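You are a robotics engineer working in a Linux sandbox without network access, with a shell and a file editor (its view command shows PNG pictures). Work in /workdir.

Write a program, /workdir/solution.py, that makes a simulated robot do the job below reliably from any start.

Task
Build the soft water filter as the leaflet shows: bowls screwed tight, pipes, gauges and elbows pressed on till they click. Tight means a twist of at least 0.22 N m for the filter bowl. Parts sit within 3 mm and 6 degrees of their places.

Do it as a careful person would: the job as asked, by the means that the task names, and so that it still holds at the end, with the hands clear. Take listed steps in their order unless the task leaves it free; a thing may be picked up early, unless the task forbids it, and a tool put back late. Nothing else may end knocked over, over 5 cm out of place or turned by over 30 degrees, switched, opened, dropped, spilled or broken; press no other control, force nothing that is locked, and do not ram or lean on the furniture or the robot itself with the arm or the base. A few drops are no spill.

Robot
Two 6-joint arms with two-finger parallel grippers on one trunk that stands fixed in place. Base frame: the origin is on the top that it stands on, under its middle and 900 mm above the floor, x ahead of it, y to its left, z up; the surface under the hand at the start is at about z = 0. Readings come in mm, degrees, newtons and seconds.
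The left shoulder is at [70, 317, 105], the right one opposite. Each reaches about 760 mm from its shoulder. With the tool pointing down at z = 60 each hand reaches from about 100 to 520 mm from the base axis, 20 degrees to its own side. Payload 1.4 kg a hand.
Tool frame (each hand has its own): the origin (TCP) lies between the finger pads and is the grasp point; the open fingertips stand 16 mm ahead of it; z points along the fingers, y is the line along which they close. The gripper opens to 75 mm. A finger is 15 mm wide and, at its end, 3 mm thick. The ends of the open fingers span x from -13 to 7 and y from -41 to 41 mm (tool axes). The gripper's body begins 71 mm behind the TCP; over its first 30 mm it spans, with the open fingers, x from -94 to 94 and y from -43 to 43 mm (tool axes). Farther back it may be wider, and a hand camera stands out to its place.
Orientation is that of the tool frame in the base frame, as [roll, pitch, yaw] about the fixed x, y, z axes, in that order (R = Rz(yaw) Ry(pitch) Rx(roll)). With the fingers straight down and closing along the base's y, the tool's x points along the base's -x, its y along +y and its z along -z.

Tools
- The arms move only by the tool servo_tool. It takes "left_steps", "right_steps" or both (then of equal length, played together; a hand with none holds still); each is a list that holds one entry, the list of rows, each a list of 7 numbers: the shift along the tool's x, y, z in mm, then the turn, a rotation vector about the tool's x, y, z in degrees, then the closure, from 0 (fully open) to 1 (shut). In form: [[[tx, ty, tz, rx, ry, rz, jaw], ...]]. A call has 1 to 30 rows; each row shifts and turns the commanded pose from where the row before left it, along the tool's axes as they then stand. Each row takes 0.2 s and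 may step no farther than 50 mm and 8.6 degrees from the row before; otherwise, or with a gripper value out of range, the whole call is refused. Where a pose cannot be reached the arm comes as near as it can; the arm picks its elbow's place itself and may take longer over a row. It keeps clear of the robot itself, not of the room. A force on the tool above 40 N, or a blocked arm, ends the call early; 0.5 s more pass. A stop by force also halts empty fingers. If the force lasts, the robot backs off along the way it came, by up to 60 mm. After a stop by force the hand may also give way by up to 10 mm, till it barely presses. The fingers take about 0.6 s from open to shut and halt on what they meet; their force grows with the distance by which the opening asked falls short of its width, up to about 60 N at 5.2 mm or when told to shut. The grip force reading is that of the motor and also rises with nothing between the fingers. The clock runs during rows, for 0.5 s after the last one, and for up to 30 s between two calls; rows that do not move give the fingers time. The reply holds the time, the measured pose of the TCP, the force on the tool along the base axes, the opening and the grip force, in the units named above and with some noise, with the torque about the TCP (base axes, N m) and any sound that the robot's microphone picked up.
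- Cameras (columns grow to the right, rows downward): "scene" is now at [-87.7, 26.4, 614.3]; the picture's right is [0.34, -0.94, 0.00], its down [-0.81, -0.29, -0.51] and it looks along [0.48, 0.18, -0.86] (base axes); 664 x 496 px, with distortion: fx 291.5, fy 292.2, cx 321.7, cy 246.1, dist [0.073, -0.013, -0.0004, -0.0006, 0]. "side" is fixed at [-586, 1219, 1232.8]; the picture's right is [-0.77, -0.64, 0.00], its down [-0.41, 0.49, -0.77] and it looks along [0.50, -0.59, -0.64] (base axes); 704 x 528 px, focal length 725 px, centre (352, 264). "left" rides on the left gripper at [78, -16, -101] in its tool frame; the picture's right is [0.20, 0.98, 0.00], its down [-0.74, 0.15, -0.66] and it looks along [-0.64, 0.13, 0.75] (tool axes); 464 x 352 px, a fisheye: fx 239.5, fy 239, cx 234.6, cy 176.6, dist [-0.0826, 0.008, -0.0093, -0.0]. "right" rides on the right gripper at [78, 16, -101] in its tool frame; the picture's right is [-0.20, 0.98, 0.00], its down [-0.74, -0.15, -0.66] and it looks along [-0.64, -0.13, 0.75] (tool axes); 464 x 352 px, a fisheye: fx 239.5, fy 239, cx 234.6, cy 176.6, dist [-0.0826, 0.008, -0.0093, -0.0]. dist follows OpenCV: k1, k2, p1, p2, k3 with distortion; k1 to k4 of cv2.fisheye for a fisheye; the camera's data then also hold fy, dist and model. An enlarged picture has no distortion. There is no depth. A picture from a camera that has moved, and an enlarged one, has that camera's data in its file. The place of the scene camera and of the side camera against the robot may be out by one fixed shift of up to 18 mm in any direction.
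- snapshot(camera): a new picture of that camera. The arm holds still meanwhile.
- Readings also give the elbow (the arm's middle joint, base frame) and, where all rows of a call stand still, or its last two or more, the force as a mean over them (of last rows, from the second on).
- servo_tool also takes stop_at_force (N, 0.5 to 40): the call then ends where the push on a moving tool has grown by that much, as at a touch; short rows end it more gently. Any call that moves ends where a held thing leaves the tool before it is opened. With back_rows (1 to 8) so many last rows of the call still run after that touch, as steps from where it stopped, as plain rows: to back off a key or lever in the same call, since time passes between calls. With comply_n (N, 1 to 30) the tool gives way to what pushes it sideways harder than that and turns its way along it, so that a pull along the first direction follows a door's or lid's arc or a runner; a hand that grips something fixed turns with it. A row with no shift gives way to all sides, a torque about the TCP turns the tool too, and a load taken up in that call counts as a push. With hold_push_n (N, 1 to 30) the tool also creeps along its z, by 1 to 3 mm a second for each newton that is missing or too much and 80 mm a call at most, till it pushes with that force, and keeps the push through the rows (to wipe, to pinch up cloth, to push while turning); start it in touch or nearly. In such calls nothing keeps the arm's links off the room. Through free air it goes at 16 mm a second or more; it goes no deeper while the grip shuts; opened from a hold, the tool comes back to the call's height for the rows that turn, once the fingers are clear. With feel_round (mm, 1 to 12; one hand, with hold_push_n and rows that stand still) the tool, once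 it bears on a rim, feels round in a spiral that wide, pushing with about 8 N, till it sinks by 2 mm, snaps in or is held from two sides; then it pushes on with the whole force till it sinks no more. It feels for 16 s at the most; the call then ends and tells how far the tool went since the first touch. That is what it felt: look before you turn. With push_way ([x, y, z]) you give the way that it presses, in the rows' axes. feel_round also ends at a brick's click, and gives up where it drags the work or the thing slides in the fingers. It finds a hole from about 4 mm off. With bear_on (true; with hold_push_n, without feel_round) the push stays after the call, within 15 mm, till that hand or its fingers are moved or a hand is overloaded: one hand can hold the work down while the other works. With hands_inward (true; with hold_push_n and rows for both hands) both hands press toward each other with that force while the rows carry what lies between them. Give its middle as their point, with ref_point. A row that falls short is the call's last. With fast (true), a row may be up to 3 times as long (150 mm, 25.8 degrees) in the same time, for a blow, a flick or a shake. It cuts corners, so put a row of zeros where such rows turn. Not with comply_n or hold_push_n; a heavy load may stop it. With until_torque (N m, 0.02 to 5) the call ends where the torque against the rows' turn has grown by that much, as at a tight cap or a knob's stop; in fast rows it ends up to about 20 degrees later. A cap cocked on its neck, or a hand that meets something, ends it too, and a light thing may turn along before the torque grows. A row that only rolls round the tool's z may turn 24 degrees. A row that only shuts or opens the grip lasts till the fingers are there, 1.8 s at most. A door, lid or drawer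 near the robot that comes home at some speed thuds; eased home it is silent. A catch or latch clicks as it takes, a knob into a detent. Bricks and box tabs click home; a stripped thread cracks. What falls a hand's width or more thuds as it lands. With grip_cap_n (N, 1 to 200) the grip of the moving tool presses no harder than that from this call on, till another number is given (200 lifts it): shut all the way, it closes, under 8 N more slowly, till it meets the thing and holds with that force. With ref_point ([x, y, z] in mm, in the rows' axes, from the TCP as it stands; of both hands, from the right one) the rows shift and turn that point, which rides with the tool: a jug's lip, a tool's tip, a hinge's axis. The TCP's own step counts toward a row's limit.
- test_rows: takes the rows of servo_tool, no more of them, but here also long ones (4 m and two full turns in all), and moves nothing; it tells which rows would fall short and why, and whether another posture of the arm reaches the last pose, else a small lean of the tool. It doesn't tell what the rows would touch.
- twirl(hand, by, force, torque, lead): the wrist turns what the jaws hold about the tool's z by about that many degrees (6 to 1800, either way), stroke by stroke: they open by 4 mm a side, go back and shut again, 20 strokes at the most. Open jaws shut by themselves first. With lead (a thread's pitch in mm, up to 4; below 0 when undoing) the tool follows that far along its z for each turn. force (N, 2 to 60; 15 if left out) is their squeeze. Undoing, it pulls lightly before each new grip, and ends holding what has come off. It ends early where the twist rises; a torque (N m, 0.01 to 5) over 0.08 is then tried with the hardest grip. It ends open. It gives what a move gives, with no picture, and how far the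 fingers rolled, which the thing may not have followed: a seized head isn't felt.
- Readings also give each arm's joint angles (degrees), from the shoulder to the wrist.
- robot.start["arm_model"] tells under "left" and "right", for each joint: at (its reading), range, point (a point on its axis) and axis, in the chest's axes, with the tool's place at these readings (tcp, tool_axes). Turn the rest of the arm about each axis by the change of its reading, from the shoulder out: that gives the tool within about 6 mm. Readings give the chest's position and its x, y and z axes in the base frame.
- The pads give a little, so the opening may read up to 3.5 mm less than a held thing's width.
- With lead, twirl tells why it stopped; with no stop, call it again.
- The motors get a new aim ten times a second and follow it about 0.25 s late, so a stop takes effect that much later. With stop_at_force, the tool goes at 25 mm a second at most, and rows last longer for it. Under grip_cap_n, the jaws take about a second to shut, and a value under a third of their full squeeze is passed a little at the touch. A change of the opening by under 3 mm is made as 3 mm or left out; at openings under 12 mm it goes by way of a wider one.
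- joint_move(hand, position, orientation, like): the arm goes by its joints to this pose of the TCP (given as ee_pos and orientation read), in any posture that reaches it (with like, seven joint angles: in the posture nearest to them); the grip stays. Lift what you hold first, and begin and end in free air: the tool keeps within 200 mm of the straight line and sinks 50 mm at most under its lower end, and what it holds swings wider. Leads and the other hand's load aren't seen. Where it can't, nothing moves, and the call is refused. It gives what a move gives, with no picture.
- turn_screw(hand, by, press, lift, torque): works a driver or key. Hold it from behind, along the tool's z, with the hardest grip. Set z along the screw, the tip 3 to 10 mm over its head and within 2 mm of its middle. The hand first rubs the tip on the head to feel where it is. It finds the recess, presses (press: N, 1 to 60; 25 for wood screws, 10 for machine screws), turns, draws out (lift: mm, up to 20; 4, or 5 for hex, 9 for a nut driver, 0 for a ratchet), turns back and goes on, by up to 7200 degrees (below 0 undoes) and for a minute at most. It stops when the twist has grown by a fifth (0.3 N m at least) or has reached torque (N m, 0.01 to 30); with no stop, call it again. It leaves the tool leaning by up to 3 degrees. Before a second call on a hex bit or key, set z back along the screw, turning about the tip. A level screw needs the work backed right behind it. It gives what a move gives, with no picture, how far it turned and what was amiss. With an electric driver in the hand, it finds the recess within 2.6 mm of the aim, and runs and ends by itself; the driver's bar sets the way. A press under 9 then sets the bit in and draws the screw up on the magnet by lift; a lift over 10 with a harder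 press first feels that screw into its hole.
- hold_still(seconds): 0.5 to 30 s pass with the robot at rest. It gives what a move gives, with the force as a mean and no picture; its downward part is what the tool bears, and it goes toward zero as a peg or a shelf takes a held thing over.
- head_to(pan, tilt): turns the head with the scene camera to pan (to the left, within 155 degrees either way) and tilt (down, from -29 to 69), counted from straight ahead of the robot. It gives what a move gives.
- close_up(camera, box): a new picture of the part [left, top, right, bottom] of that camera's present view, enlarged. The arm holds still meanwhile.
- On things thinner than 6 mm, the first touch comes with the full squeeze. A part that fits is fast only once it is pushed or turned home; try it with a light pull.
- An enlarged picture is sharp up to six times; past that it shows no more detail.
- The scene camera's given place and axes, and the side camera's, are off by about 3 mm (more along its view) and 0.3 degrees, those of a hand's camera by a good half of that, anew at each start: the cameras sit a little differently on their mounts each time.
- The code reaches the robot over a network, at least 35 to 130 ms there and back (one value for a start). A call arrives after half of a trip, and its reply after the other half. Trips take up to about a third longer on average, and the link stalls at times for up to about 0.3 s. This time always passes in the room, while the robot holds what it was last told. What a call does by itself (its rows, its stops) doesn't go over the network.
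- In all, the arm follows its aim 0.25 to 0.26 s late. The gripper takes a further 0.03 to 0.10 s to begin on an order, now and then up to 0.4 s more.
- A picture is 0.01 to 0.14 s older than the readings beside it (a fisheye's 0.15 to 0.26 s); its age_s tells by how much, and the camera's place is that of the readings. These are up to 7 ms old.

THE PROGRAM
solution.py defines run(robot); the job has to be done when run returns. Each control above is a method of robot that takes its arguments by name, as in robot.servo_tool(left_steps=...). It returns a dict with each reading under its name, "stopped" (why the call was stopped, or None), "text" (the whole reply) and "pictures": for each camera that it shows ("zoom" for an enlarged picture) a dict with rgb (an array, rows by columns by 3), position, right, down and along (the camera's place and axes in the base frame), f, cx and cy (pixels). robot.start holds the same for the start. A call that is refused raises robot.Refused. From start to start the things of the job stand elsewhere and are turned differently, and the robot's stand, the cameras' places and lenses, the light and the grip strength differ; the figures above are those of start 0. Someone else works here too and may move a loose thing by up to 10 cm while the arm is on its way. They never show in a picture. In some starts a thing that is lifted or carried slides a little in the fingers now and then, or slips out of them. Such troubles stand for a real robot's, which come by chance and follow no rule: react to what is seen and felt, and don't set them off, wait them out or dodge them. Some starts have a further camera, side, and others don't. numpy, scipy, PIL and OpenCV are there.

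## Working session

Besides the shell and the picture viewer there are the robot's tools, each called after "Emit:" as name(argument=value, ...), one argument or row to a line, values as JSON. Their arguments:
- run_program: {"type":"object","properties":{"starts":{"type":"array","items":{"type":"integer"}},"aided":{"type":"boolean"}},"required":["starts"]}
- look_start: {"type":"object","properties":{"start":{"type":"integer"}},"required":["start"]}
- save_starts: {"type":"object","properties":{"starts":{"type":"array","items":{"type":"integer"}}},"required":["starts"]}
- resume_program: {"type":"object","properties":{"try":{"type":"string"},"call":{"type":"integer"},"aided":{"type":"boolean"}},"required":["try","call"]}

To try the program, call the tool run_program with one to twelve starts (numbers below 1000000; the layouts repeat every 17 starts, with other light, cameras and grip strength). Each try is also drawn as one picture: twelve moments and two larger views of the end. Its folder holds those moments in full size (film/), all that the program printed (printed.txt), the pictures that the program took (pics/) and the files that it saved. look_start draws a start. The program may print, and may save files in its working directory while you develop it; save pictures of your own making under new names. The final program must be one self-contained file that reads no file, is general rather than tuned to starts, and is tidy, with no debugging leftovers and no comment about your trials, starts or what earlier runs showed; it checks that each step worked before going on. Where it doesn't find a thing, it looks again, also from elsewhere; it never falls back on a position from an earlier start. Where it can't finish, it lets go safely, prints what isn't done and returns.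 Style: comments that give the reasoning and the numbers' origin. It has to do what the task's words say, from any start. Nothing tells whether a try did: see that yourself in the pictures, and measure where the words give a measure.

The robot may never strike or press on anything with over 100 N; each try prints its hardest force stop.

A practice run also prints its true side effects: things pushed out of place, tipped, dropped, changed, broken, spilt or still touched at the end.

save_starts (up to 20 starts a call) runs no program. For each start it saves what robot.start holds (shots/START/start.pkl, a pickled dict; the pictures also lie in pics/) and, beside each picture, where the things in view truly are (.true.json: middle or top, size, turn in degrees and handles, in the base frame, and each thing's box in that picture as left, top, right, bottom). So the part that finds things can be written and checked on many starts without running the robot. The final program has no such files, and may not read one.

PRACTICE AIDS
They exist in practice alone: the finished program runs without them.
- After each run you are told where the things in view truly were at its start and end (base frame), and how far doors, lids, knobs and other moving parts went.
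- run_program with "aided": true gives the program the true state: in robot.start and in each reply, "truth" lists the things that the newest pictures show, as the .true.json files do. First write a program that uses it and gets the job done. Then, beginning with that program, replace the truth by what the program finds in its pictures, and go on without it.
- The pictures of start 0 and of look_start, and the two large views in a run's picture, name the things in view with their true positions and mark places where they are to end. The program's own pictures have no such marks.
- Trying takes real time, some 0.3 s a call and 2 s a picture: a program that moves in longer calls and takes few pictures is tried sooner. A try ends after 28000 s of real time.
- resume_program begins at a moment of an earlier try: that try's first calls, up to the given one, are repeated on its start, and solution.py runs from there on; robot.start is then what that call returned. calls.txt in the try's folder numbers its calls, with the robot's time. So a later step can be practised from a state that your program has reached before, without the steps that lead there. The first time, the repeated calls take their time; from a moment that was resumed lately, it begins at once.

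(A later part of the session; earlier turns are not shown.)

```bash
cd /workdir; cat dev/src/d_arm.py
```

```text
# ---------------------------------------------------------------------------
# The arms
# ---------------------------------------------------------------------------

class Trouble(Exception):
    """A step did not go as meant; the caller may look again and repeat it."""


def hand_pose(place, yaw, pitch):
    """Fingers down, leaning by pitch toward the heading yaw; the camera is on the near side."""
    return pose(place, turn(yaw * UP) @ turn(-pitch * Y_AXIS) @ np.diag([-1., 1, -1]))


class Arm:
    """One arm: its kinematics, how its readings err, and its motion.

    The readings are up to 6 degrees off, so a Kalman filter learns from the hand camera's views
    of the block: six joint offsets, the sag of three joints, the place of the base, and a rest
    that only holds near the posture in which it was seen.
    """

    JOINTS = [0, 1, 3, 4, 5, 6]  # the third of the seven readings is a placeholder
    OFFSETS, SAG, BASE, REST = slice(0, 6), slice(6, 9), slice(9, 15), slice(15, 24)
    PRIOR = np.array([1.5, 1.5, 1.5, 2.5, 2.5, 2.5, 0.15, 0.2, 1, 12, 12, 12, 0.4, 0.4, 0.1,
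                      0.1, 0.1, 0.1, 0.15, 0.15, 0.15, 0.4, 0.4, 0.4])
    # From pressing on the block: N m per degree, and the degrees that friction holds a joint back.
    STIFFNESS = np.array([1.4, 1.4, 1.4, 0.175, 0.175, 0.175])
    FRICTION = np.array([0.18, 0.46, 0.5, 0.33, 0.3, 0.27])
    FULL_OPENING = 75.0

    def __init__(self, robot, side):
        self.robot, self.side = robot, side
        model, chest = robot.start["arm_model"][side], np.array(robot.start["chest position"])
        self.rest_joints = np.array(model["at"])[self.JOINTS]
        # The robot keeps each joint 1.5 degrees inside its range.
        self.limits = np.array(model["range"])[self.JOINTS] + (1.7, -1.7)
        self.limits[2, 0] = max(self.limits[2, 0], 20)  # a straighter elbow is hard to steer
        self.pivots = np.array(model["point"])[self.JOINTS] + chest
        self.axes = unit(np.array(model["axis"])[self.JOINTS])
        left, _, right = np.linalg.svd(np.array(model["tool_axes"]).T)
        self.rest_tool = pose(model["tcp"] + chest, left @ right)
        self.base = self.pivots[0] * (1, 1, 0)
        self.lens = robot.start["pictures"][side]
        self.read_mount = self.mount = inverse(self.rest_tool) @ camera_pose(self.lens)
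        self.errors, self.covariance = np.zeros(len(self.PRIOR)), np.diag(self.PRIOR ** 2)
        self.joints, self.lag = self.rest_joints, np.zeros(6)  # lag: commanded less read angles
        self.opening, self.balance, self.clicks = self.FULL_OPENING, np.ones(3), 0
        self.reading, self.parked = robot.start, False
        self.part = self.grip = self.held = None  # what the fingers hold, how, and its pose in the tool
        self.source = None  # its pose when they took it

    # ----- kinematics

    def chain(self, joints):
        """The tool's pose, and the joints' pivots and axes."""
        frame, pivots, axes = np.eye(4), [], []
        for pivot, axis, angle in zip(self.pivots, self.axes, joints - self.rest_joints):
            pivots.append(apply(frame, pivot))
            axes.append(frame[:3, :3] @ axis)
            rotation = turn(axis * angle)
            frame = frame @ pose(pivot - rotation @ pivot, rotation)
        return frame @ self.rest_tool, np.array(pivots), np.array(axes)

    @staticmethod
    def jacobian(point, pivots, axes):
        return np.vstack([np.cross(axes, point - pivots).T * RAD, axes.T])

    def loads(self, joints):
        """Rough gravity torques; the filter learns their scale."""
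        tool, pivots, axes = self.chain(joints)
        centres = np.array([pivots[1:3].mean(0), pivots[2:4].mean(0), pivots[3], pivots[4],
                            apply(tool, (-40, 0, -110))])
        weights = np.outer([0.009, 0.009, 0.004, 0.004, 0.007], -UP)  # N, scaled from mm to m
        return np.array([np.cross(centres[j - 1:] - pivots[j], weights[j - 1:]).sum(0) @ axes[j]
                         for j in (1, 2, 3)])

    def corrections(self, joints):
        """What to add to the read angles, and the frame in which the arm then stands."""
        rest, base = self.errors[self.REST], self.errors[self.BASE]
        angles = self.errors[self.OFFSETS] + rest[:6]
        angles[1:4] += self.errors[self.SAG] * self.loads(joints)
        return angles, nudged(pose(self.base), base + np.r_[rest[6:], 0, 0, 0]) @ pose(-self.base)

    def tool_at(self, joints):
        angles, stand = self.corrections(joints)
        return stand @ self.chain(joints + angles)[0]

    @property
    def tool(self):
        """Where the tool truly is, as far as is known."""
        return self.tool_at(self.joints)

    def nearest(self, goal, seed=None, firmness=4.0, margin=0.0):
        """The readings within the joints' limits that bring the tool nearest to the goal.

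        A degree of its turn counts as `firmness` mm.
        """
        if seed is None:  # a bent arm that faces the goal
            seed = np.array([0, 15, 90, 60, 90, 0.])
            ahead = heading(self.chain(seed)[0][:3, 3] - self.base)
            seed[0] = (heading(goal[:3, 3] - self.base) - ahead) * self.axes[0, 2]
        low, high = self.limits[:, 0] + margin, self.limits[:, 1] - margin
        joints, weights = seed.clip(low, high), np.repeat([1, firmness], 3)
        for _ in range(2):
            angles, stand = self.corrections(joints)
            aim = inverse(stand) @ goal
            for _ in range(15):
                tool, pivots, axes = self.chain(joints + angles)
                miss = difference(aim, tool) * weights
                slope = self.jacobian(tool[:3, 3], pivots, axes) * weights[:, None]
                for _ in range(3):
                    step = np.linalg.solve(slope.T @ slope + 0.002 * np.eye(6), slope.T @ miss)
                    stuck = ((joints <= low) & (step < 0)) | ((joints >= high) & (step > 0))
                    if not stuck.any():
                        break
                    slope[:, stuck] = 0
                joints = (joints + step * 30 / max(30, np.abs(step).max())).clip(low, high)
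                if np.abs(step).max() < 0.05:
                    break
        return joints

    def room(self, joints):
        """Degrees to the nearest joint limit."""
        return np.minimum(joints - self.limits[:, 0], self.limits[:, 1] - joints).min()

    def foot_gap(self, joints):
        """How far the hand is from where the robot stops it, lest it meet its own arm.

        By test_rows, the camera's body keeps 64 mm from the upper arm and stays over or beside
        the foot's plate, and the fingers keep 140 mm from the foot's axis.
        """
        tool, (_, shoulder, elbow, *_), _ = self.chain(joints)
        camera = apply(tool, self.read_mount[:3, 3] + (3, 0, -11))
        upward = unit(elbow - shoulder)
        beside = camera - shoulder - max(0, (camera - shoulder) @ upward) * upward
        return min(np.linalg.norm(beside) - 64, max(np.linalg.norm((camera - self.base)[:2]) - 130, camera[2] - 70),
                   np.linalg.norm((tool[:3, 3] - self.base)[:2]) - 140)

    def solve(self, goal, seed=None):
        """The readings at which the tool is truly at the goal, or None."""
        joints = self.nearest(goal, seed)
        return joints if np.abs(difference(goal, self.tool_at(joints))).max() < 0.5 else None

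    def stretch(self, joints, force, point):
        """How far to aim past the joints' angles to push down with a force at a point of the tool.

        Where the robot would refuse that aim, the push leans outward, by up to 12 degrees.
        """
        tool, pivots, axes = self.chain(joints)
        slope = self.jacobian(apply(tool, point), pivots, axes)[:3] * 1e-3 / RAD / self.STIFFNESS
        for lean in np.linspace(0, 0.21, 8):
            stretch = force * (lean * unit((tool[:3, 3] - self.base) * (1, 1, 0)) - UP) @ slope
            if not force or self.foot_gap(joints + stretch) > 10:
                break
        return stretch

    # ----- what the camera teaches

    def sensitivity(self, point):
        """How the hand's pose about a point depends on each error."""
        angles, stand = self.corrections(self.joints)
        _, pivots, axes = self.chain(self.joints + angles)
        slope = self.jacobian(point, apply(stand, pivots), axes @ stand[:3, :3].T)
        return np.hstack([slope, slope[:, 1:4] * self.loads(self.joints), lever(point - self.base),
                          slope, np.eye(6)[:, :3]])

    def doubt(self, point):
        """The covariance of the hand's pose about a point."""
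        slope = self.sensitivity(point)
        return slope @ self.covariance @ slope.T

    def slack(self, slide, swivel):
        """The covariance of what is held, which may slide and swivel between the pads."""
        tool = self.tool
        axes = lever((tool @ self.held)[:3, 3] - apply(tool, (0, 0, 10))) @ np.kron(np.eye(2), tool[:3, :3])
        return axes @ np.diag(np.square([slide, 0.6, slide, 1, swivel, 1 + swivel / 5])) @ axes.T

    def learn(self, fit, true_frame, leeway=0.0):
        """Corrects the errors by a fit of something whose pose is known to within a covariance."""
        slope = self.sensitivity(true_frame[:3, 3])
        doubt = slope @ self.covariance @ slope.T + leeway
        gain = self.covariance @ slope.T @ np.linalg.inv(doubt)
        self.errors = self.errors + gain @ difference(true_frame, fit.frame)
        left = np.linalg.inv(np.linalg.inv(doubt) + fit.information)
        self.covariance = self.covariance - gain @ (doubt - left) @ gain.T

    def take_reading(self, tool, joints):
        """Sharpens joint readings (to 0.1 degree) by the tool's pose (to 0.1 mm)."""
        guess, pivots, axes = self.chain(joints)
        weights = np.array([0.5, 0.5, 0.5, 1, 1, 1])
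        slope = self.jacobian(guess[:3, 3], pivots, axes) * weights[:, None]
        joints = joints + np.linalg.solve(slope.T @ slope + 0.3 * np.eye(6),
                                          slope.T @ (difference(tool, guess) * weights))
        moved = joints - self.joints
        keep = np.ones(len(self.errors))
        keep[self.REST] = np.exp(-np.abs(moved).max() / 15 - 0.02)
        self.errors = self.errors * keep
        self.covariance = self.covariance * np.outer(keep, keep) + np.diag((1 - keep ** 2) * self.PRIOR ** 2)
        self.joints, self.lag = joints, self.lag - moved

    def view(self, points=None, border=0.0):
        """A view from the hand: the whole picture, or one enlarged to just hold the points."""
        for _ in range(3):
            before = self.tool
            picture = take_picture(self.robot, self.side, View(self.lens, before @ self.mount), points, border)
            self.take_reading(camera_pose(picture) @ inverse(self.read_mount), self.joints)
            # A picture is older than its reading, so it only counts once the arm has stopped creeping.
            if np.linalg.norm((self.tool - before)[:3, 3]) < 1.2:
                break
        return View(picture, self.tool @ self.mount, self.balance)

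    def find_mount(self):
        """Corrects the camera's given place, some 2 mm off, by the open fingers."""
        view = View(self.view(apply(self.tool, FINGERTIPS.rows[:, :3]), 10).picture, self.read_mount)
        fit = Fit(view, FINGERTIPS, np.eye(4), spread(2, 2.5, 0.05, 0.05))
        trace("  mount", fit.frame[:3, 3], fit)
        if fit.support > 0.6:
            self.mount = inverse(fit.frame) @ self.read_mount

    # ----- motion

    @property
    def width(self):
        return self.reading[self.side + "_width"]

    @property
    def twist(self):
        """The torque on the tool about the vertical."""
        return self.reading[self.side + "_wrist_torque"][2]

    def send(self, rows, lag, **options):
        """Plays rows, which leave the command `lag` beyond the present joint readings."""
        try:
            reply = self.robot.servo_tool(**{self.side + "_steps": [rows]}, **options)
        except self.robot.Refused as refusal:
            raise Trouble(f"the {self.side} arm refused a move: {refusal}")
        roll, pitch, yaw = reply[self.side + "_orientation"]
        rotation = turn(yaw * UP) @ turn(pitch * Y_AXIS) @ turn(roll * X_AXIS)
        self.reading, self.lag = reply, lag
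        self.clicks += "snap" in reply["text"] or "click" in reply["text"]
        self.take_reading(pose(reply[self.side + "_ee_pos"], rotation),
                          np.array(reply[self.side + "_joint angles"])[self.JOINTS])
        if "commanded pose is now the measured one" in reply["text"]:
            self.lag = np.zeros(6)
        short = max(map(float, re.findall(r"short by ([\d.]+) mm", reply["text"])), default=0)
        if reply["stopped"] or short > 6:
            raise Trouble(f"the {self.side} arm was stopped: {reply['stopped'] or 'out of reach'}")

    def command(self, aims, pause=0):
        """Plays commanded joint angles, one set a row, and then rests for some rows."""
        closure = 1 - self.opening / self.FULL_OPENING
        rows = [self.joints + self.lag]
        for aim in [*aims, *[aims[-1]] * pause]:
            # A row may be 50 mm and 8.6 degrees long.
            step = difference(self.chain(aim)[0], self.chain(rows[-1])[0])
            count = int(max(np.linalg.norm(step[:3]) / 45, np.linalg.norm(step[3:]) / 8)) + 1
            rows += list(np.linspace(rows[-1], aim, count + 1)[1:])
        for first in range(0, len(rows) - 1, 30):
            batch = rows[first:first + 31]
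            frames = [self.chain(aim)[0] for aim in batch]
            steps = [inverse(before) @ after for before, after in zip(frames, frames[1:])]
            self.send([[*step[:3, 3].tolist(), *angle_vector(step[:3, :3]).tolist(), closure] for step in steps],
                      batch[-1] - self.joints)

    def follow(self, path, speed=25.0, stretch=0.0, pause=2, free=False):
        """Moves along a list of joint readings, at most `speed` mm a row, easing in and out.

        Each joint is aimed past its goal by its friction, and by the stretch of a push.
        The pause lets the arm settle, since a picture is up to 0.26 s old.
        free: nothing is touched on the way.
        """
        path = np.array([self.joints, *path])
        frames = [self.chain(joints)[0] for joints in path]
        steps = np.array([difference(after, before) for before, after in zip(frames, frames[1:])])
        sizes = np.maximum(np.linalg.norm(steps[:, :3], axis=1), 5 * np.linalg.norm(steps[:, 3:], axis=1))
        marks = np.r_[0, np.cumsum(sizes + 1e-6)]
        strain = self.lag - self.lag.clip(-self.FRICTION, self.FRICTION)
        count = int(np.ceil(1.5 * marks[-1] / speed + np.abs(stretch - strain).max() / 2))
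        shares = np.linspace(0, 1, count + 1)
        shares = shares ** 2 * (3 - 2 * shares)
        goals = np.array([np.interp(shares * marks[-1], marks, column) for column in path.T]).T
        drag, aims = np.zeros(6), []
        for share, before, goal in zip(shares[1:], goals, goals[1:]):
            # A joint stops within 0.15 degrees of its goal, so one that is within 0.1 is left at rest.
            drag = (drag + (goal - before) / 0.1).clip(-1, 1)
            aims.append(goal + drag * self.FRICTION + (1 - share) * strain + share * stretch)
        self.command(np.clip(aims, self.limits[:, 0], self.limits[:, 1]), pause)
        if free:
            # The lag is a sum over all rows so far, and drifts. In free air it is known: a joint
            # that has just slid lags by its friction, and one that sticks by no more.
            slid = (self.joints - path[0]) * drag > 0.1
            known = np.where(slid, np.sign(drag) * self.FRICTION, self.lag.clip(-self.FRICTION, self.FRICTION))
            self.lag = self.lag + np.where(slid, 0.2, 0.5) * (known - self.lag).clip(-1, 1)

    def line(self, goal):
        """Joint readings along the straight way to a pose, as far as the limits let the arm follow."""
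        step = difference(goal, self.tool)
        count = int(max(np.linalg.norm(step[:3]) / 12, np.linalg.norm(step[3:]) / 5)) + 1
        path = [self.joints]
        for number in range(1, count + 1):
            path.append(self.nearest(nudged(self.tool, step * number / count), path[-1], 1, 0.7))
        return path[1:]

    def move(self, goal, speed=20.0, force=0.0, free=False):
        """One straight move, ending in a downward push along the axis of what is held."""
        path = self.line(goal)
        point = np.zeros(3) if self.held is None else self.held[:3, 3]
        self.follow(path, speed, self.stretch(path[-1], force, point), free=free)

    def settle(self, goal, tolerance=0.7, tries=5):
        """Moves to a pose, and corrects till the mouth of what is held is over its place."""
        point = np.eye(4) if self.held is None else self.held
        for number in range(1, tries + 4):
            self.move(goal, 12, free=True)
            miss = difference(goal @ point, self.tool @ point)
            if np.linalg.norm(miss * (1, 1, 0.5, 0.4, 0.4, 0.4)) < tolerance:
                return
            if number >= tries and np.linalg.norm(miss[:3]) < 4:
                return
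        raise Trouble(f"the {self.side} hand does not get to its place")

    def set_fingers(self, opening, force=200):
        self.opening = float(np.clip(opening, 0, self.FULL_OPENING))
        row = [0.] * 6 + [1 - self.opening / self.FULL_OPENING]
        self.send([row] * 4, self.lag, grip_cap_n=force)


def take_picture(robot, camera, whole, points=None, border=0.0):
    """A snapshot, or a close-up of the points and a border (mm); `whole` is the camera's view."""
    if points is None:
        return robot.snapshot(camera=camera)["pictures"][camera]
    pixels = whole.project(points)
    scale = whole.picture["f"] / np.linalg.norm(points - whole.frame[:3, 3], axis=1).min()
    low, high = pixels.min(0) - border * scale, pixels.max(0) + border * scale
    half = np.maximum(high - low, whole.size.max() / 6) / 2  # no sharper beyond six times
    middle = ((low + high) / 2).clip(20, whole.size - 20)
    corners = np.r_[(middle - half).clip(min=0), (middle + half).clip(max=whole.size)]
    return robot.close_up(camera=camera, box=corners.round().astype(int).tolist())["pictures"]["zoom"]
```

```bash
cd /workdir; cat dev/src/e_bench.py
```

```text
# ---------------------------------------------------------------------------
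# The bench: what is where
# ---------------------------------------------------------------------------

class Seat:
    """A part's place on the block; `entry` is the height at which its mouth meets its guide."""

    def __init__(self, name, kind, place, entry, spin=0):
        self.name, self.kind, self.entry = name, kind, entry
        self.local = pose(place, turn(spin * UP))
        # Push fits take 6 to 30 N; rings, cartridges and bowls only have to be set down.
        self.force = 0 if kind in ("ring", "bowl") or kind.endswith("cartridge") else 32
        self.part = self.plan = None
        self.fast = False  # whether the part has clicked home or is screwed tight
        self.done, self.twists, self.tries, self.cost = False, [], 0, 0.0
        self.period = SHAPES[kind].period  # the part may be turned by any multiple of this

    def letting_go(self, grip, held):
        """The tool's pose in the seat's frame when the fingers open."""
        return grip.over @ inverse(held)


class Spot(Seat):
    """A free place on the board, where a part can be put aside.

    lean: how it is to rest there. It is let go `short` degrees from that, and drops the rest.
    """

    def __init__(self, kind, local, cost, lean=0, short=0, period=0):
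        super().__init__("free spot", kind, (0, 0, 0), 0)
        self.local, self.cost, self.force, self.period = local, cost, 0, period
        self.rest, self.askew = SHAPES[kind].rest(lean), SHAPES[kind].rest(lean + short)

    def letting_go(self, grip, held):
        tool = self.askew @ inverse(held)
        lowest = min(apply(frame, FINGER_SOLIDS[0].points)[:, 2].min() for frame in finger_frames(tool, grip.width + 10))
        return raised(tool, max(0, 1.5 - lowest))  # fingers that pass a ring must not meet the board


THREAD = 7.7  # a bowl that is set on its neck stands this far over its seat


def leaflet():
    """The seats in the leaflet's order. Tall parts go on from the far end, past no neighbours."""
    stages = list(zip(("sediment", "carbon", "resin"), BLOCK.NECKS))
    nipples, stud = BLOCK.NIPPLES, BLOCK.NIPPLE_HEIGHT
    bowl_entry = SHAPES["resin cartridge"].height
    return ([Seat(f"{name} sealing ring", "ring", neck, 7) for name, neck in stages]
            + [Seat(f"{name} cartridge", f"{name} cartridge", neck, BLOCK.SPIGOT_HEIGHT)
               for name, neck in stages[::-1]]
            + [Seat(f"{name} bowl", "bowl", neck + 5 * UP, bowl_entry - 5) for name, neck in stages[::-1]]
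            + [Seat("first link pipe", "link pipe", (nipples[2] + nipples[3]) / 2, stud),
               Seat("second link pipe", "link pipe", (nipples[4] + nipples[5]) / 2, stud),
               Seat("inlet gauge", "gauge", nipples[1], stud),
               Seat("outlet gauge", "gauge", nipples[6], stud),
               Seat("inlet elbow", "inlet elbow", nipples[0], stud),
               Seat("outlet elbow", "outlet elbow", nipples[7], stud, spin=180)])


class Part:
    """A part as it was last seen. Of one that rests on the board, height and tilt are known."""

    def __init__(self, kind, frame):
        self.kind, self.shape, self.frame, self.resting = kind, SHAPES[kind], frame, True

    @property
    def top(self):
        return apply(self.frame, self.shape.corners)[:, 2].max()

    @property
    def middle(self):
        return apply(self.frame, self.shape.middle)

    @property
    def fallen(self):
        return self.lean != 0

    @property
    def lean(self):
        """The nearest of the turns about y at which it can rest."""
        return max((0, *self.shape.leans), key=lambda lean: turn(lean * Y_AXIS)[2] @ self.frame[2, :3])

    def leeway(self, shift, spin):
        """The covariance of its pose, when its middle is known to within a shift."""
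        if not self.resting:
            return spread(shift, shift, 3, spin)
        carried = lever((self.frame[:3, 3] - self.middle) * (1, 1, 0))
        # A fallen elbow rolls by 8 degrees, till its spout meets the board.
        return carried @ spread(shift, 0.8, 4 if self.fallen else 0.5, spin) @ carried.T

    def move_to(self, seen):
        """Takes over a measured pose; of one that rests, only the place and the heading."""
        rotation = facing(seen) @ turn(self.lean * Y_AXIS) if self.resting else seen[:3, :3]
        self.frame = pose(apply(seen, self.shape.middle) - rotation @ self.shape.middle, rotation)


class Bench:
    """The block, the parts found so far and the two arms. Its frame is the scene camera's, made level."""

    def __init__(self, robot):
        self.robot, self.seats, self.parts, self.racks = robot, leaflet(), [], []
        self.arms = [Arm(robot, side) for side in ("left", "right")]
        self.block = self.scene = self.area = self.kit = None
        self.block_astray = self.block_checked = False
        self.scene_error, self.scene_balance = np.eye(4), np.ones(3)

    @property
    def board(self):
        return self.block[2, 3] - BLOCK.THICKNESS

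    @property
    def begun(self):
        """Whether stock has been taken; until then, no part can have fallen."""
        return self.area is not None

    def place_of(self, seat):
        return self.block @ seat.local

    def loose(self, kind=None):
        """The parts that are neither held nor on their seats."""
        busy = [seat.part for seat in self.seats] + [arm.part for arm in self.arms]
        return [part for part in self.parts if part not in busy and kind in (None, part.kind)]

    def missing(self, kind):
        return sum(seat.kind == kind for seat in self.seats) - sum(part.kind == kind for part in self.parts)

    def forget(self, part):
        self.parts.remove(part)
        for seat in self.seats:
            if seat.part is part:
                seat.part, seat.fast, seat.done = None, False, False

    def mark_area(self):
        """The outline of the kit, under which the board is sure to lie, and that with the arms' feet."""
        points = [apply(self.block, BLOCK.slab.points)]
        points += [apply(part.frame, part.shape.corners) for part in self.parts]
        feet = [arm.base + 150 * circle(8) for arm in self.arms]
        self.kit, self.area = (ConvexHull(np.vstack(group)[:, :2]).equations for group in (points, points + feet))

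    def spots(self, part, seat):
        """Where a part could stand meanwhile: roomy places that are handy for the seat's nearer arm."""
        base = min((arm.base for arm in self.arms), key=lambda base: np.linalg.norm(base - self.place_of(seat)[:3, 3]))
        things = [apply(self.block, BLOCK.skin)] + [apply(rack, RACK) for rack in self.racks]
        things = np.vstack(things + [apply(other.frame, other.shape.skin) for other in self.parts if other is not part])
        spots = []
        for x, y in itertools.product(range(-120, 150, 30), range(-450, 451, 30)):
            local = pose((x, y, -BLOCK.THICKNESS))
            place = (self.block @ local)[:2, 3]
            if BLOCK.slab.distance(local[:3, 3] + 5 * UP) > 0 and outside(self.kit, place) < -30:
                room = np.linalg.norm(things[:, :2] - place, axis=1).min()
                if room > (65 if part.fallen else 45):  # a bowl, with 15 mm to spare
                    cost = ((np.linalg.norm(place - base[:2]) - 320) / 80) ** 2 + (max(0, 80 - room) / 25) ** 2
                    spots.append(Spot(part.kind, local, cost))
        return sorted(spots, key=lambda spot: spot.cost)

    def bodies(self, without=None):
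        """All that may hide a thing, as (pose, solids) pairs."""
        result = [] if without is BLOCK else [(self.block, BLOCK.solids)]
        for arm in self.arms:
            result += finger_solids(arm.tool, arm.width + 1)
            if arm.part:
                arm.part.frame = arm.tool @ arm.held
        return result + [(part.frame, part.shape.solids) for part in self.parts
                         if part is not without and part.shape.opaque]

    # ----- the scene camera

    def scene_view(self, points=None, border=0.0):
        picture = take_picture(self.robot, "scene", self.scene, points, border)
        view = View(picture, self.scene_error @ camera_pose(picture), self.scene_balance)
        if points is None:
            self.scene = view
        return view

    def find_block(self):
        """Seeks the block all over the scene picture. Gives its pose, or None."""
        view = self.scene_view()
        # Its top lies about 40 mm over the surface that the robot stands on.
        rests = [pose(40 * UP, turn(angle * UP)) for angle in range(-90, 90, 6)]
        spots = Ground(view, (50, -650), (750, 800), cell=5).spots("white", BLOCK.core, rests, 300)[:6]
        fits = [Fit(view, BLOCK, spun(spot, flip), spread(10, 8, 0.3, 3))
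                for spot in spots for flip in (0, 180)]
        best = max(fits, key=lambda fit: fit.support * fit.seen, default=None)
        if best is None or best.support < 0.65:
            return None
        near = self.scene_view(apply(best.frame, BLOCK.slab.points), 15)
        fit = Fit(near, BLOCK, best.frame, spread(3, 4, 0.3, 1))
        self.scene_balance = white_balance(near, fit.frame, [])
        return fit.frame if fit.support > 0.6 else None

    def anchor(self, seen):
        """Fixes the bench's frame: the block is level, whatever tilt the scene camera gave it.

        If the block is later found elsewhere, what sits on it goes along.
        """
        block = pose(seen[:3, 3], turn(heading(seen[:3, 0]) * UP))
        if self.block is None:
            self.block, self.scene_error = block, block @ inverse(seen)
        elif np.abs(difference(block, self.block)[[0, 1, 5]] * (1, 1, 3)).max() > 3:
            block[2, 3] = self.block[2, 3]
            for seat in self.seats:
                if seat.part:
                    seat.part.frame = block @ inverse(self.block) @ seat.part.frame
            for arm in self.arms:
                arm.covariance[Arm.BASE, Arm.BASE] += spread(3, 0, 0, 0.3)
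            self.block = block
        self.block_astray, self.block_checked = False, self.block_astray

    # ----- the hand cameras

    def sight_block(self, arm, vital=True):
        """Corrects the arm by a picture of the block. Gives the view in which it showed, or None.

        vital: the hand is about to work on the block, so it must not be missing from a clear view.
        """
        if not View(arm.lens, arm.tool @ arm.mount).shows(apply(self.block, BLOCK.NIPPLES + BLOCK.NECKS)).any():
            return None
        view = arm.view()
        doubt = arm.doubt(self.block[:3, 3]) + spread(0.5, 0.5, 0.1, 0.2)
        for widening in (1, 2, 4, 8):
            fit = Fit(view, BLOCK, self.block, widening * doubt, self.bodies(BLOCK))
            trace("  block", arm.side, lever(arm.tool[:3, 3] - self.block[:3, 3]) @ difference(fit.frame, self.block), fit)
            if fit.support > 0.75 and fit.count > 20 * widening:
                # A calibrated arm errs by up to 3 mm and 0.4 degrees; for more, the head has to look.
                off = lever((arm.tool - self.block)[:3, 3]) @ difference(fit.frame, self.block)
                if vital and not self.block_checked and max(np.linalg.norm(off[:2]) / 4.5, abs(off[5]) / 0.8) > 1:
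                    break
                self.block_checked &= not vital
                arm.learn(fit, self.block)
                return View(view.picture, arm.tool @ arm.mount, arm.balance)
            if fit.seen < 0.15:
                return None
        if vital:
            self.block_astray = True
            raise Trouble("the block is not where it was")
        return None

    def close_view(self, arm, part, border=8.0):
        return arm.view(apply(part.frame, part.shape.corners), border)

    # ----- finding parts

    def rests(self, kind, lean):
        """The poses in which a part may rest at a lean, with its middle over the origin."""
        shape = SHAPES[kind]
        spins = range(0, 360 if lean % 180 else shape.period or 1, 20)
        heights = (0, RACK_HEIGHT) if kind == "ring" else (0,)
        return [spun(pose((self.board + height) * UP, self.block[:3, :3]), spin) @ shape.rest(lean)
                for height in heights for spin in spins]

    def candidates(self, view, kinds):
        """The missing parts of these kinds that the view may show, as (rating, part)."""
        ground = Ground(view, self.block[:2, 3] - (240, 620), self.block[:2, 3] + (260, 620))
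        found = []
        for kind in filter(self.missing, kinds):
            shape = SHAPES[kind]
            for lean in (0, *shape.leans) if self.begun else (0,):
                spots = ground.spots(*shape.fallen_look if lean else shape.look, self.rests(kind, lean), 3 * shape.radius)
                parts = [Part(kind, spot) for spot in spots]
                parts = [part for part in parts if not self.taken(part) and self.grounded(part, view)]
                found += [self.rated(part, view) for part in parts[:self.missing(kind) + 2]]
        return found

    def rated(self, part, view):
        """How well the view bears out a supposed part, and the part as it fits best."""
        centre, bodies, rated = pose(apply(part.frame, part.shape.fallen_look[1].mean(0))), self.bodies(), []
        # Its colour tells little about which way a fallen part points.
        for spin in range(0, 360, 30) if part.fallen else (0,):
            guess = Part(part.kind, spun(centre, spin) @ inverse(centre) @ part.frame)
            leeway = guess.leeway(3, 10) + spread(0, 3 if part.kind == "ring" else 0.6, 0.5, 0)
            fit = Fit(view, part.shape, guess.frame, leeway, bodies)
            trace("  try", part.kind, part.lean, spin, fit.frame[:3, 3], fit, level=2)
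            guess.move_to(fit.frame)
            rated.append((fit.quality * min(1, fit.seen / 0.8) ** 0.5, guess))
        return max(rated, key=lambda item: item[0])

    def admit(self, found):
        """Adds the supposed parts that are well borne out, the clearest first."""
        for rating, part in sorted(found, key=lambda item: -item[0]):
            if rating > 0.5 and self.missing(part.kind) and not self.taken(part):
                self.parts.append(part)
                trace("  found", part.kind, part.middle, part.lean, heading(part.frame[:3, 1]) - 90, round(rating, 2))

    def grounded(self, part, view):
        """Whether the board shows round a supposed part, as it doesn't round a picture on the leaflet."""
        points = (part.shape.radius + 6) * circle(24) + (*part.middle[:2], self.board)
        points = points[view.shows(points)]
        return len(points) > 6 and likeness(sample(view.image, view.project(points)[None]), "board").mean() > 0.3

    def taken(self, part):
        """Whether a supposed part would overlap the block or a known part."""
        core = apply(part.frame, part.shape.look[1])
        for frame, solids in [(self.block, [BLOCK.slab])] + [(p.frame, p.shape.solids) for p in self.parts]:
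            local = apply(inverse(frame), np.vstack([core, core.mean(0)]))
            if min(solid.distance(local).min() for solid in solids) < -1:
                return True
        return False

    def scan_scene(self, kinds=SHAPES):
        """Looks over the bench in three overlapping close-ups."""
        known = list(self.parts)
        views = [self.scene_view(self.block[:3, 3] + box((-150, 170), (y - 200, y + 200), (-30, 30)).points)
                 for y in (330, 0, -330)]
        self.admit([item for view in views for item in self.candidates(view, kinds)])
        for part in self.parts:
            if part.kind == "ring" and part not in known:
                self.find_rack(part)

    def scan_below(self, arm, kinds):
        """Looks below a hand. Its wide view is too coarse to be sure, so each hint gets a close-up."""
        view = arm.view()
        # Along a line of sight flatter than 40 degrees, a small error of the arm shifts a thing far.
        hints = [part for rating, part in self.candidates(view, kinds)
                 if rating > 0.3 and unit(view.frame[:3, 3] - part.middle)[2] > 0.64]
        self.admit([self.rated(part, self.close_view(arm, part, 14)) for part in hints])

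    def find_rack(self, ring):
        """Tells from a close-up whether a ring lies on a rack, and which way the pale bars run."""
        view = self.scene_view(apply(ring.frame, ring.shape.corners), 12)
        seen = Fit(view, ring.shape, ring.frame, spread(3, 3, 0.5, 0.01), self.bodies(ring)).frame[:3, 3]
        tops = seen + np.einsum("r,aj->arj", (-31.5, -20.5, 20.5, 31.5), circle(120)[:60])
        pale = np.log(sample(view.image, view.project(tops)).min(-1) + 8)
        # A bar is 8 mm wide: 15 to 21 degrees to either side of it the dark board shows.
        stands_out = sum(np.roll(pale.mean(1), k) - np.roll(pale.mean(1), 6 * np.sign(k) + k) for k in (-1, 1)) / 2
        height = RACK_HEIGHT if stands_out.max() > 0.15 else 0
        ray = seen - view.frame[:3, 3]
        ring.frame = pose(seen + ray * (self.board + height - seen[2]) / ray[2])
        trace("  rack", seen, ring.frame[:3, 3], 3 * stands_out.argmax(), stands_out.max(), np.sort(stands_out)[-12])
        if height:
            self.racks.append(spun(raised(ring.frame, -height), 3 * stands_out.argmax()))


def outside(outline, points):
    """How far points lie beyond a convex outline that is given as half-planes."""
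    return (points[..., :2] @ outline[:, :2].T + outline[:, 2]).max()


def white_balance(view, block, bodies):
    """The gains that make the block's top a neutral grey in the view's picture."""
    points = apply(block, BLOCK.core)
    points = points[view.shows(points) & ~hidden(view.frame[:3, 3], points, bodies)]
    if len(points) < 6:
        return view.balance
    white = np.median(sample(view.image, view.project(points)[None])[0], axis=0) / view.balance
    return white.mean() / white
```

```bash
cd /workdir; cat dev/src/f_plan.py; cat dev/wrap.py
```

```text
# ---------------------------------------------------------------------------
# Planning: which hand takes a part, how, and by which way
# ---------------------------------------------------------------------------

class Grip:
    """One way to hold a part. frame: the tool's pose in the part's frame."""

    def __init__(self, tip, reach, yaw, pitch, width, offset=0.0, cost=0.0, base=np.eye(4)):
        """tip: how high over the base the fingers end; offset: along its y.

        The base is a level frame, by default the part's own. Its z axis passes through
        the middle of the pads at `reach` over the fingers' end.
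        """
        # Leaning makes the front corner, at x = 7 and z = 16, the lowest point of a finger.
        sine, cosine = abs(np.sin(pitch * RAD)), np.cos(pitch * RAD)
        behind = min(5.5, 1.3 * reach / (sine + cosine))
        pad = 7 - behind, 0, 16 - (reach - behind * sine) / cosine
        self.frame = base @ hand_pose(offset * Y_AXIS + (tip + reach) * UP, yaw, pitch) @ inverse(pose(pad))
        self.held = inverse(self.frame)  # the part's pose in the tool's frame
        self.tip, self.pitch, self.width, self.force, self.sink = tip, pitch, width, 200, 0.0
        self.over = np.eye(4)  # the part's pose in its seat's frame when it is let go
        # At 12 degrees of lean a downward push runs through the soft wrist's axis.
        self.cost = cost + ((pitch - 12) / 25) ** 2

    def fits(self, width):
        """Whether the fingers hold the part; the pads give by up to 3.5 mm."""
        return max(1.0, self.width - 6) < width < self.width + 2.5


def ring_grip(side, pitch, tip):
    """The ring squashes at a touch, so it is pinched by its wall.

    The inner finger then cannot pass the neck's rim. Instead the ring is tipped till its far
    side hooks behind the neck, and falls the rest of the way.
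    """
    wall = side * 26.75
    grip = Grip(tip, 2.5 - tip, 0, pitch, 5, wall, cost=4 * (tip > 0))
    grip.force, grip.sink = 15, 1.5 * (tip > 0)
    grip.over = pose((0, wall, BLOCK.NECK_HEIGHT + 2 - tip), turn(side * 11 * X_AXIS)) @ pose(-wall * Y_AXIS)
    return grip


# Nearly upright, so that the hand can go far round the bowl.
SCREW_GRIP = Grip(70, 8, 0, 6, 56.5)


def grips(kind):
    pitches = (0, 8, 15, 22, 30, 38, 45)
    if kind == "ring":
        # On its rack the fingers can pass the ring; on the board they cannot.
        return [ring_grip(side, pitch, tip) for side in (1, -1) for pitch in pitches for tip in (-2.5, 0.3)]
    if kind == "bowl":
        return [Grip(68, 8, 0, pitch, 56.5) for pitch in pitches]
    if kind == "gauge":
        return [Grip(20, 7, 0, pitch, 34) for pitch in pitches]
    if kind == "link pipe":
        return [Grip(11, 8, 0, pitch, 50) for pitch in pitches]
    if kind.endswith("elbow"):  # across the body, or from the body to the spout's end
        return [Grip(13, 8, yaw, pitch, *size) for pitch in pitches
                for yaw, size in ((90, (18,)), (270, (18,)), (0, (33, 7.5, 0.5)), (180, (33, 7.5, 0.5)))]
    return [Grip(48, 8, 0, pitch, 37) for pitch in pitches]


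def turning_grips(part, pitches):
    """Grips on a fallen part that close along its y, so that leaning the hand stands it up."""
    point, width = {"bowl": ((0, 0, 60), 55), "gauge": ((0, 0, 28), 34), "pipe": ((0, 0, 22), 50),
                    "elbow": ((0, 7.5, 25), 33), "cartridge": ((0, 0, 48), 37)}[part.kind.split()[-1]]
    base = inverse(part.frame) @ pose(apply(part.frame, point), facing(part.frame))
    return [Grip(-6, 6, yaw, pitch, width, base=base) for yaw in (0, 180) for pitch in pitches]


class Option:
    """A pose of a hand, with its joint readings and its cost."""

    def __init__(self, tool, joints, cost):
        self.tool, self.joints, self.cost = tool, joints, cost


class Plan:
    """Which arm takes which part, with which grip and poses, to which seat."""

    def __init__(self, arm, part, grip, pick, seat, place):
        self.arm, self.part, self.grip, self.pick, self.seat, self.place = arm, part, grip, pick, seat, place
        self.cost, self.tries = grip.cost + pick.cost + seat.cost + place.cost, 0
        if part.kind == "gauge":  # carried without a turn, its dial still reads from the front
            self.cost += 3 * (abs(difference(place.tool, pick.tool)[5]) > 5)


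class Space:
    """What one arm has to keep clear of, as things stand."""

    FAR = 30.0  # gaps beyond this all count the same

    def __init__(self, bench, arm, without=None):
        self.bench, self.arm = bench, arm
        clouds = [apply(bench.block, BLOCK.skin)] + [apply(rack, RACK) for rack in bench.racks]
        clouds += [apply(part.frame, part.shape.skin) for part in bench.parts if part not in (without, arm.part)]
        for other in bench.arms:
            if other is not arm and other.parked:
                clouds += [apply(frame, solid.points) for frame, solids in hand_solids(other.tool, other.opening)
                           for solid in solids]
        self.cloud, self.into_block = np.vstack(clouds), inverse(bench.block)

    def gap(self, bodies):
        """The least distance from any of the (pose, solids) pairs to the things on the bench."""
        gap = self.FAR
        for frame, solids in bodies:
            local = (self.cloud - frame[:3, 3]) @ frame[:3, :3]
            for solid in solids:
                corners = apply(frame, solid.points)
                gap = min(gap, corners[:, 2].min() - self.bench.board,
                          BLOCK.slab.distance(apply(self.into_block, corners)).min())
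                near = ((local > solid.points.min(0) - gap) & (local < solid.points.max(0) + gap)).all(1)
                if near.any():
                    gap = min(gap, solid.distance(local[near]).min())
        return gap

    def gap_at(self, joints):
        """The gap of the hand and of what it holds."""
        arm, tool = self.arm, self.arm.tool_at(joints)
        bodies = hand_solids(tool, max(arm.opening, arm.width))
        return self.gap(bodies + [(tool @ arm.held, arm.part.shape.solids)] if arm.part else bodies)

    def overhang(self, bodies):
        """How far the hand sticks out past the kit, where other things may stand unmeasured."""
        corners = np.vstack([apply(frame, solid.points) for frame, solids in bodies for solid in solids])
        return max(0, outside(self.bench.area, corners))

    def option(self, tool, openings, lift, force=0.0, point=None):
        """Rates a pose of the hand that is reached from `lift` mm above; None if it is ruled out."""
        arm = self.arm
        outward = tool[:3, 3] - arm.base
        # The wrist rolls 118 degrees either way, and the arm is 760 mm long.
        if np.linalg.norm(outward[:2]) > 680 or unit(outward[:2]) @ (tool[1, 1], -tool[0, 1]) < -0.6:
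            return None
        hand = hand_solids(tool, openings[0])
        gap = self.gap(hand + hand_solids(tool, openings[1])[:2])
        joints = arm.solve(tool) if gap > 0 else None
        above = None if joints is None else arm.solve(raised(tool, lift), joints)
        if above is None:
            return None
        aims = [joints, above] + ([joints + arm.stretch(joints, force, point)] if force else [])
        room, foot = min(map(arm.room, aims)), min(map(arm.foot_gap, aims))
        if room < 0.5 or foot < 2:
            return None
        cost = sum((weight * max(0, 1 - margin / ample)) ** 2
                   for margin, ample, weight in ((gap, 12, 2), (room, 11, 1.6), (foot, 20, 2)))
        cost += (self.overhang(hand) / 25) ** 2 + (joints[5] / 110) ** 2 + 5 * (self.gap([(tool, [SIGHT])]) < 0)
        cost += (max(0, 60 - above[2]) / 11) ** 2  # a nearly straight arm creeps and steers badly
        return Option(tool, joints, cost)

    def options(self, frame, period, relative, *needs):
        """The usable poses of the hand relative to a part, turned in any way that looks the same."""
        options = [self.option(spun(frame, spin) @ relative, *needs) for spin in range(0, 360, period or 15)]
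        return list(filter(None, options))

    def picks(self, part, grip):
        period = 360 if part.fallen else part.shape.period
        return self.options(part.frame, period, grip.frame, (grip.width + 14, grip.width), 12)

    def places(self, seat, grip, held):
        """The poses of the hand at which a part, held like that, is on a seat."""
        return self.options(self.bench.place_of(seat), seat.period, seat.letting_go(grip, held),
                            (grip.width + 10, grip.width), max(12, seat.entry + 4), seat.force, held[:3, 3])

    def leg(self, start, end):
        """A way between two postures: the wrist turns evenly while the tool goes straight, or round the foot."""
        arm = self.arm
        first, last = arm.chain(start)[0][:3, 3], arm.chain(end)[0][:3, 3]
        count = int(max(np.linalg.norm(last - first) / 15, np.abs(end - start).max() / 6)) + 1
        path = []
        for share in np.arange(1, count + 1) / count:
            joints, place = start + share * (end - start), first + share * (last - first)
            wanted = min(15, arm.foot_gap(start) + 50 * share, arm.foot_gap(end) + 50 * (1 - share))
            for number in range(6):
                if number > 1:
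                    place += unit((place - arm.base) * (1, 1, 0)) * max(0, wanted - arm.foot_gap(joints))
                tool, pivots, axes = arm.chain(joints)
                slope = arm.jacobian(tool[:3, 3], pivots, axes)[:3, :3]
                joints[:3] += np.linalg.solve(slope.T @ slope + 0.05 * np.eye(3), slope.T @ (place - tool[:3, 3]))
            path.append(joints.clip(arm.limits[:, 0] + 0.5, arm.limits[:, 1] - 0.5))
        return path

    def route(self, end):
        """Up, across and down to a posture, no higher than it takes to pass everything well."""
        arm = self.arm
        clearance = 25 if arm.part else 15  # a part may slide down between the fingers
        ends = [(joints, arm.tool_at(joints)) for joints in (arm.joints, end)]
        needed = min(clearance, self.gap_at(arm.joints) - 1, self.gap_at(end) - 1)
        best, best_gap = None, -np.inf
        for top in max(tool[2, 3] for _, tool in ends) + np.arange(0, 200, 15):
            first, second = [arm.nearest(raised(tool, top - tool[2, 3]), joints, 0.2, 1.5) for joints, tool in ends]
            across = self.leg(first, second)
            path = self.leg(arm.joints, first) + across + self.leg(second, end)
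            gap = min(map(self.gap_at, across)) - clearance
            if gap >= 0 or gap > best_gap:
                gap = min(gap, min(map(self.gap_at, path)) - needed)
            if gap > best_gap:
                best, best_gap = path, gap
            if gap >= 0:
                break
        trace("  route top", top, "gap", best_gap, "needed", needed, level=1 if best_gap < 0 else 2)
        return best



# ---- dev wrapper
import pickle, time, traceback
np.set_printoptions(precision=1,suppress=True,linewidth=220)
Fit.__str__=lambda f:'s%.2f c%.2f v%.2f q%.2f n%d'%(f.support,f.colour,f.seen,f.quality,f.count)
TR=[]; CUR=[None]; LEVEL=[1]
def trace(*a,level=1):
    R=CUR[0]; s=' '.join('%.1f'%x if isinstance(x,(float,np.floating)) and abs(x)>=1 else '%.2f'%x if isinstance(x,(float,np.floating)) else str(x) for x in a)
    if R is None:
        if level<=LEVEL[0]: print(s)
        return
    TR.append(('%4d '%(len(R.log)-1))+('~' if level>1 else ' ')+s)
    for x in a:
        if isinstance(x,Fit): R.fits.append((len(R.log)-1,s,[(R.index.get(id(v.picture)),v.frame) for v in [x.view]],next((k for k,v in SHAPES.items() if v is x.shape),'block' if x.shape is BLOCK else 'tips'),x.frame,x.guess,x.prior,[(fr,next((k for k,v in ALLSOL().items() if v is so),'palm')) for fr,so in x.bodies]))
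def ALLSOL(): return {**{k:v.solids for k,v in SHAPES.items()},'block':BLOCK.solids,'finger':FINGER_SOLIDS}
_init=Fit.__init__
def _finit(s,views,shape,guess,covariance,*a,**k): s.prior=covariance; _init(s,views,shape,guess,covariance,*a,**k)
Fit.__init__=_finit
class Logger:
    def __init__(s,robot): s._r=robot; s.start=robot.start; s.Refused=robot.Refused; s.log=[('start',{},robot.start,{})]; s.fits=[]; s.index={}; CUR[0]=s
    def __getattr__(s,name):
        def f(**k):
            r=getattr(s._r,name)(**k); s.log.append((name,k,r,{}))
            for c,p in r.get('pictures',{}).items(): s.index[id(p)]=(len(s.log)-1,c)
            extra=[l for l in r['text'].split('\n') if not l.startswith(('left_','right_','chest','head pan','clock','left joints','right joints')) and 'times; it has' not in l and l!='taken']
            if extra or r.get('stopped'): trace('   !',name,r.get('stopped'),extra)
            return r
        return f
    def note(s,**k): s.log[-1][3].update(k)
    def save(s):
        for e in s.log:
            for p in e[2].get('pictures',{}).values():
                if 'rgb' in p: p['png']=cv2.imencode('.jpg',p.pop('rgb'),[cv2.IMWRITE_JPEG_QUALITY,97,cv2.IMWRITE_JPEG_SAMPLING_FACTOR,cv2.IMWRITE_JPEG_SAMPLING_FACTOR_444])[1]
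        pickle.dump(s.log,open('log.pkl','wb')); pickle.dump(s.fits,open('fits.pkl','wb')); open('trace.txt','w').write('\n'.join(TR)+'\n')
_print=print
def print(*a):
    _print(*a)
    if CUR[0]: trace('#',*a)
_run=globals().get('run')
def run(robot):
    R=Logger(robot); t=time.process_time()
    try: (globals().get('main') or _run)(R)
    except Exception: traceback.print_exc(); trace(traceback.format_exc())
    _print('cpu %.0f'%(time.process_time()-t)); R.save()
import io
def _named(): return {**{'s_'+k:v for k,v in SHAPES.items()},'BLOCK':BLOCK}
def checkpoint(B,tag,*extra):
    R=CUR[0]; ids={id(v):k for k,v in _named().items()}; ids[id(R)]='robot'; ids[id(R.start)]='start'
    ids.update({id(v):'c_'+k for k,v in globals().items() if isinstance(v,type) and v.__module__==__name__})
    class P(pickle.Pickler):
        def persistent_id(s,o): return ids.get(id(o)) or ('img' if isinstance(o,np.ndarray) and o.size>100000 and o.ndim==3 else None)
    n=len(R.log)-1+getattr(R,'_first',0) if '_first' in R.__dict__ else len(R.log)-1
    P(open('ck_%s.pkl'%tag.replace(' ','_'),'wb')).dump((n,B,*extra)); trace('  checkpoint',tag,n)
def restore(R,run,tag):
    import glob
    class U(pickle.Unpickler):
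        def persistent_load(s,k): return R if k=='robot' else R.start if k=='start' else np.zeros((352,464,3),np.uint8) if k=='img' else globals()[k[2:]] if k[:2]=='c_' else _named()[k]
    o=U(open(glob.glob('/workdir/runs/%s/ck_%s.pkl'%(run,tag.replace(' ','_')))[0],'rb')).load(); R._first=o[0]; return o[1] if len(o)==2 else o[1:]
```

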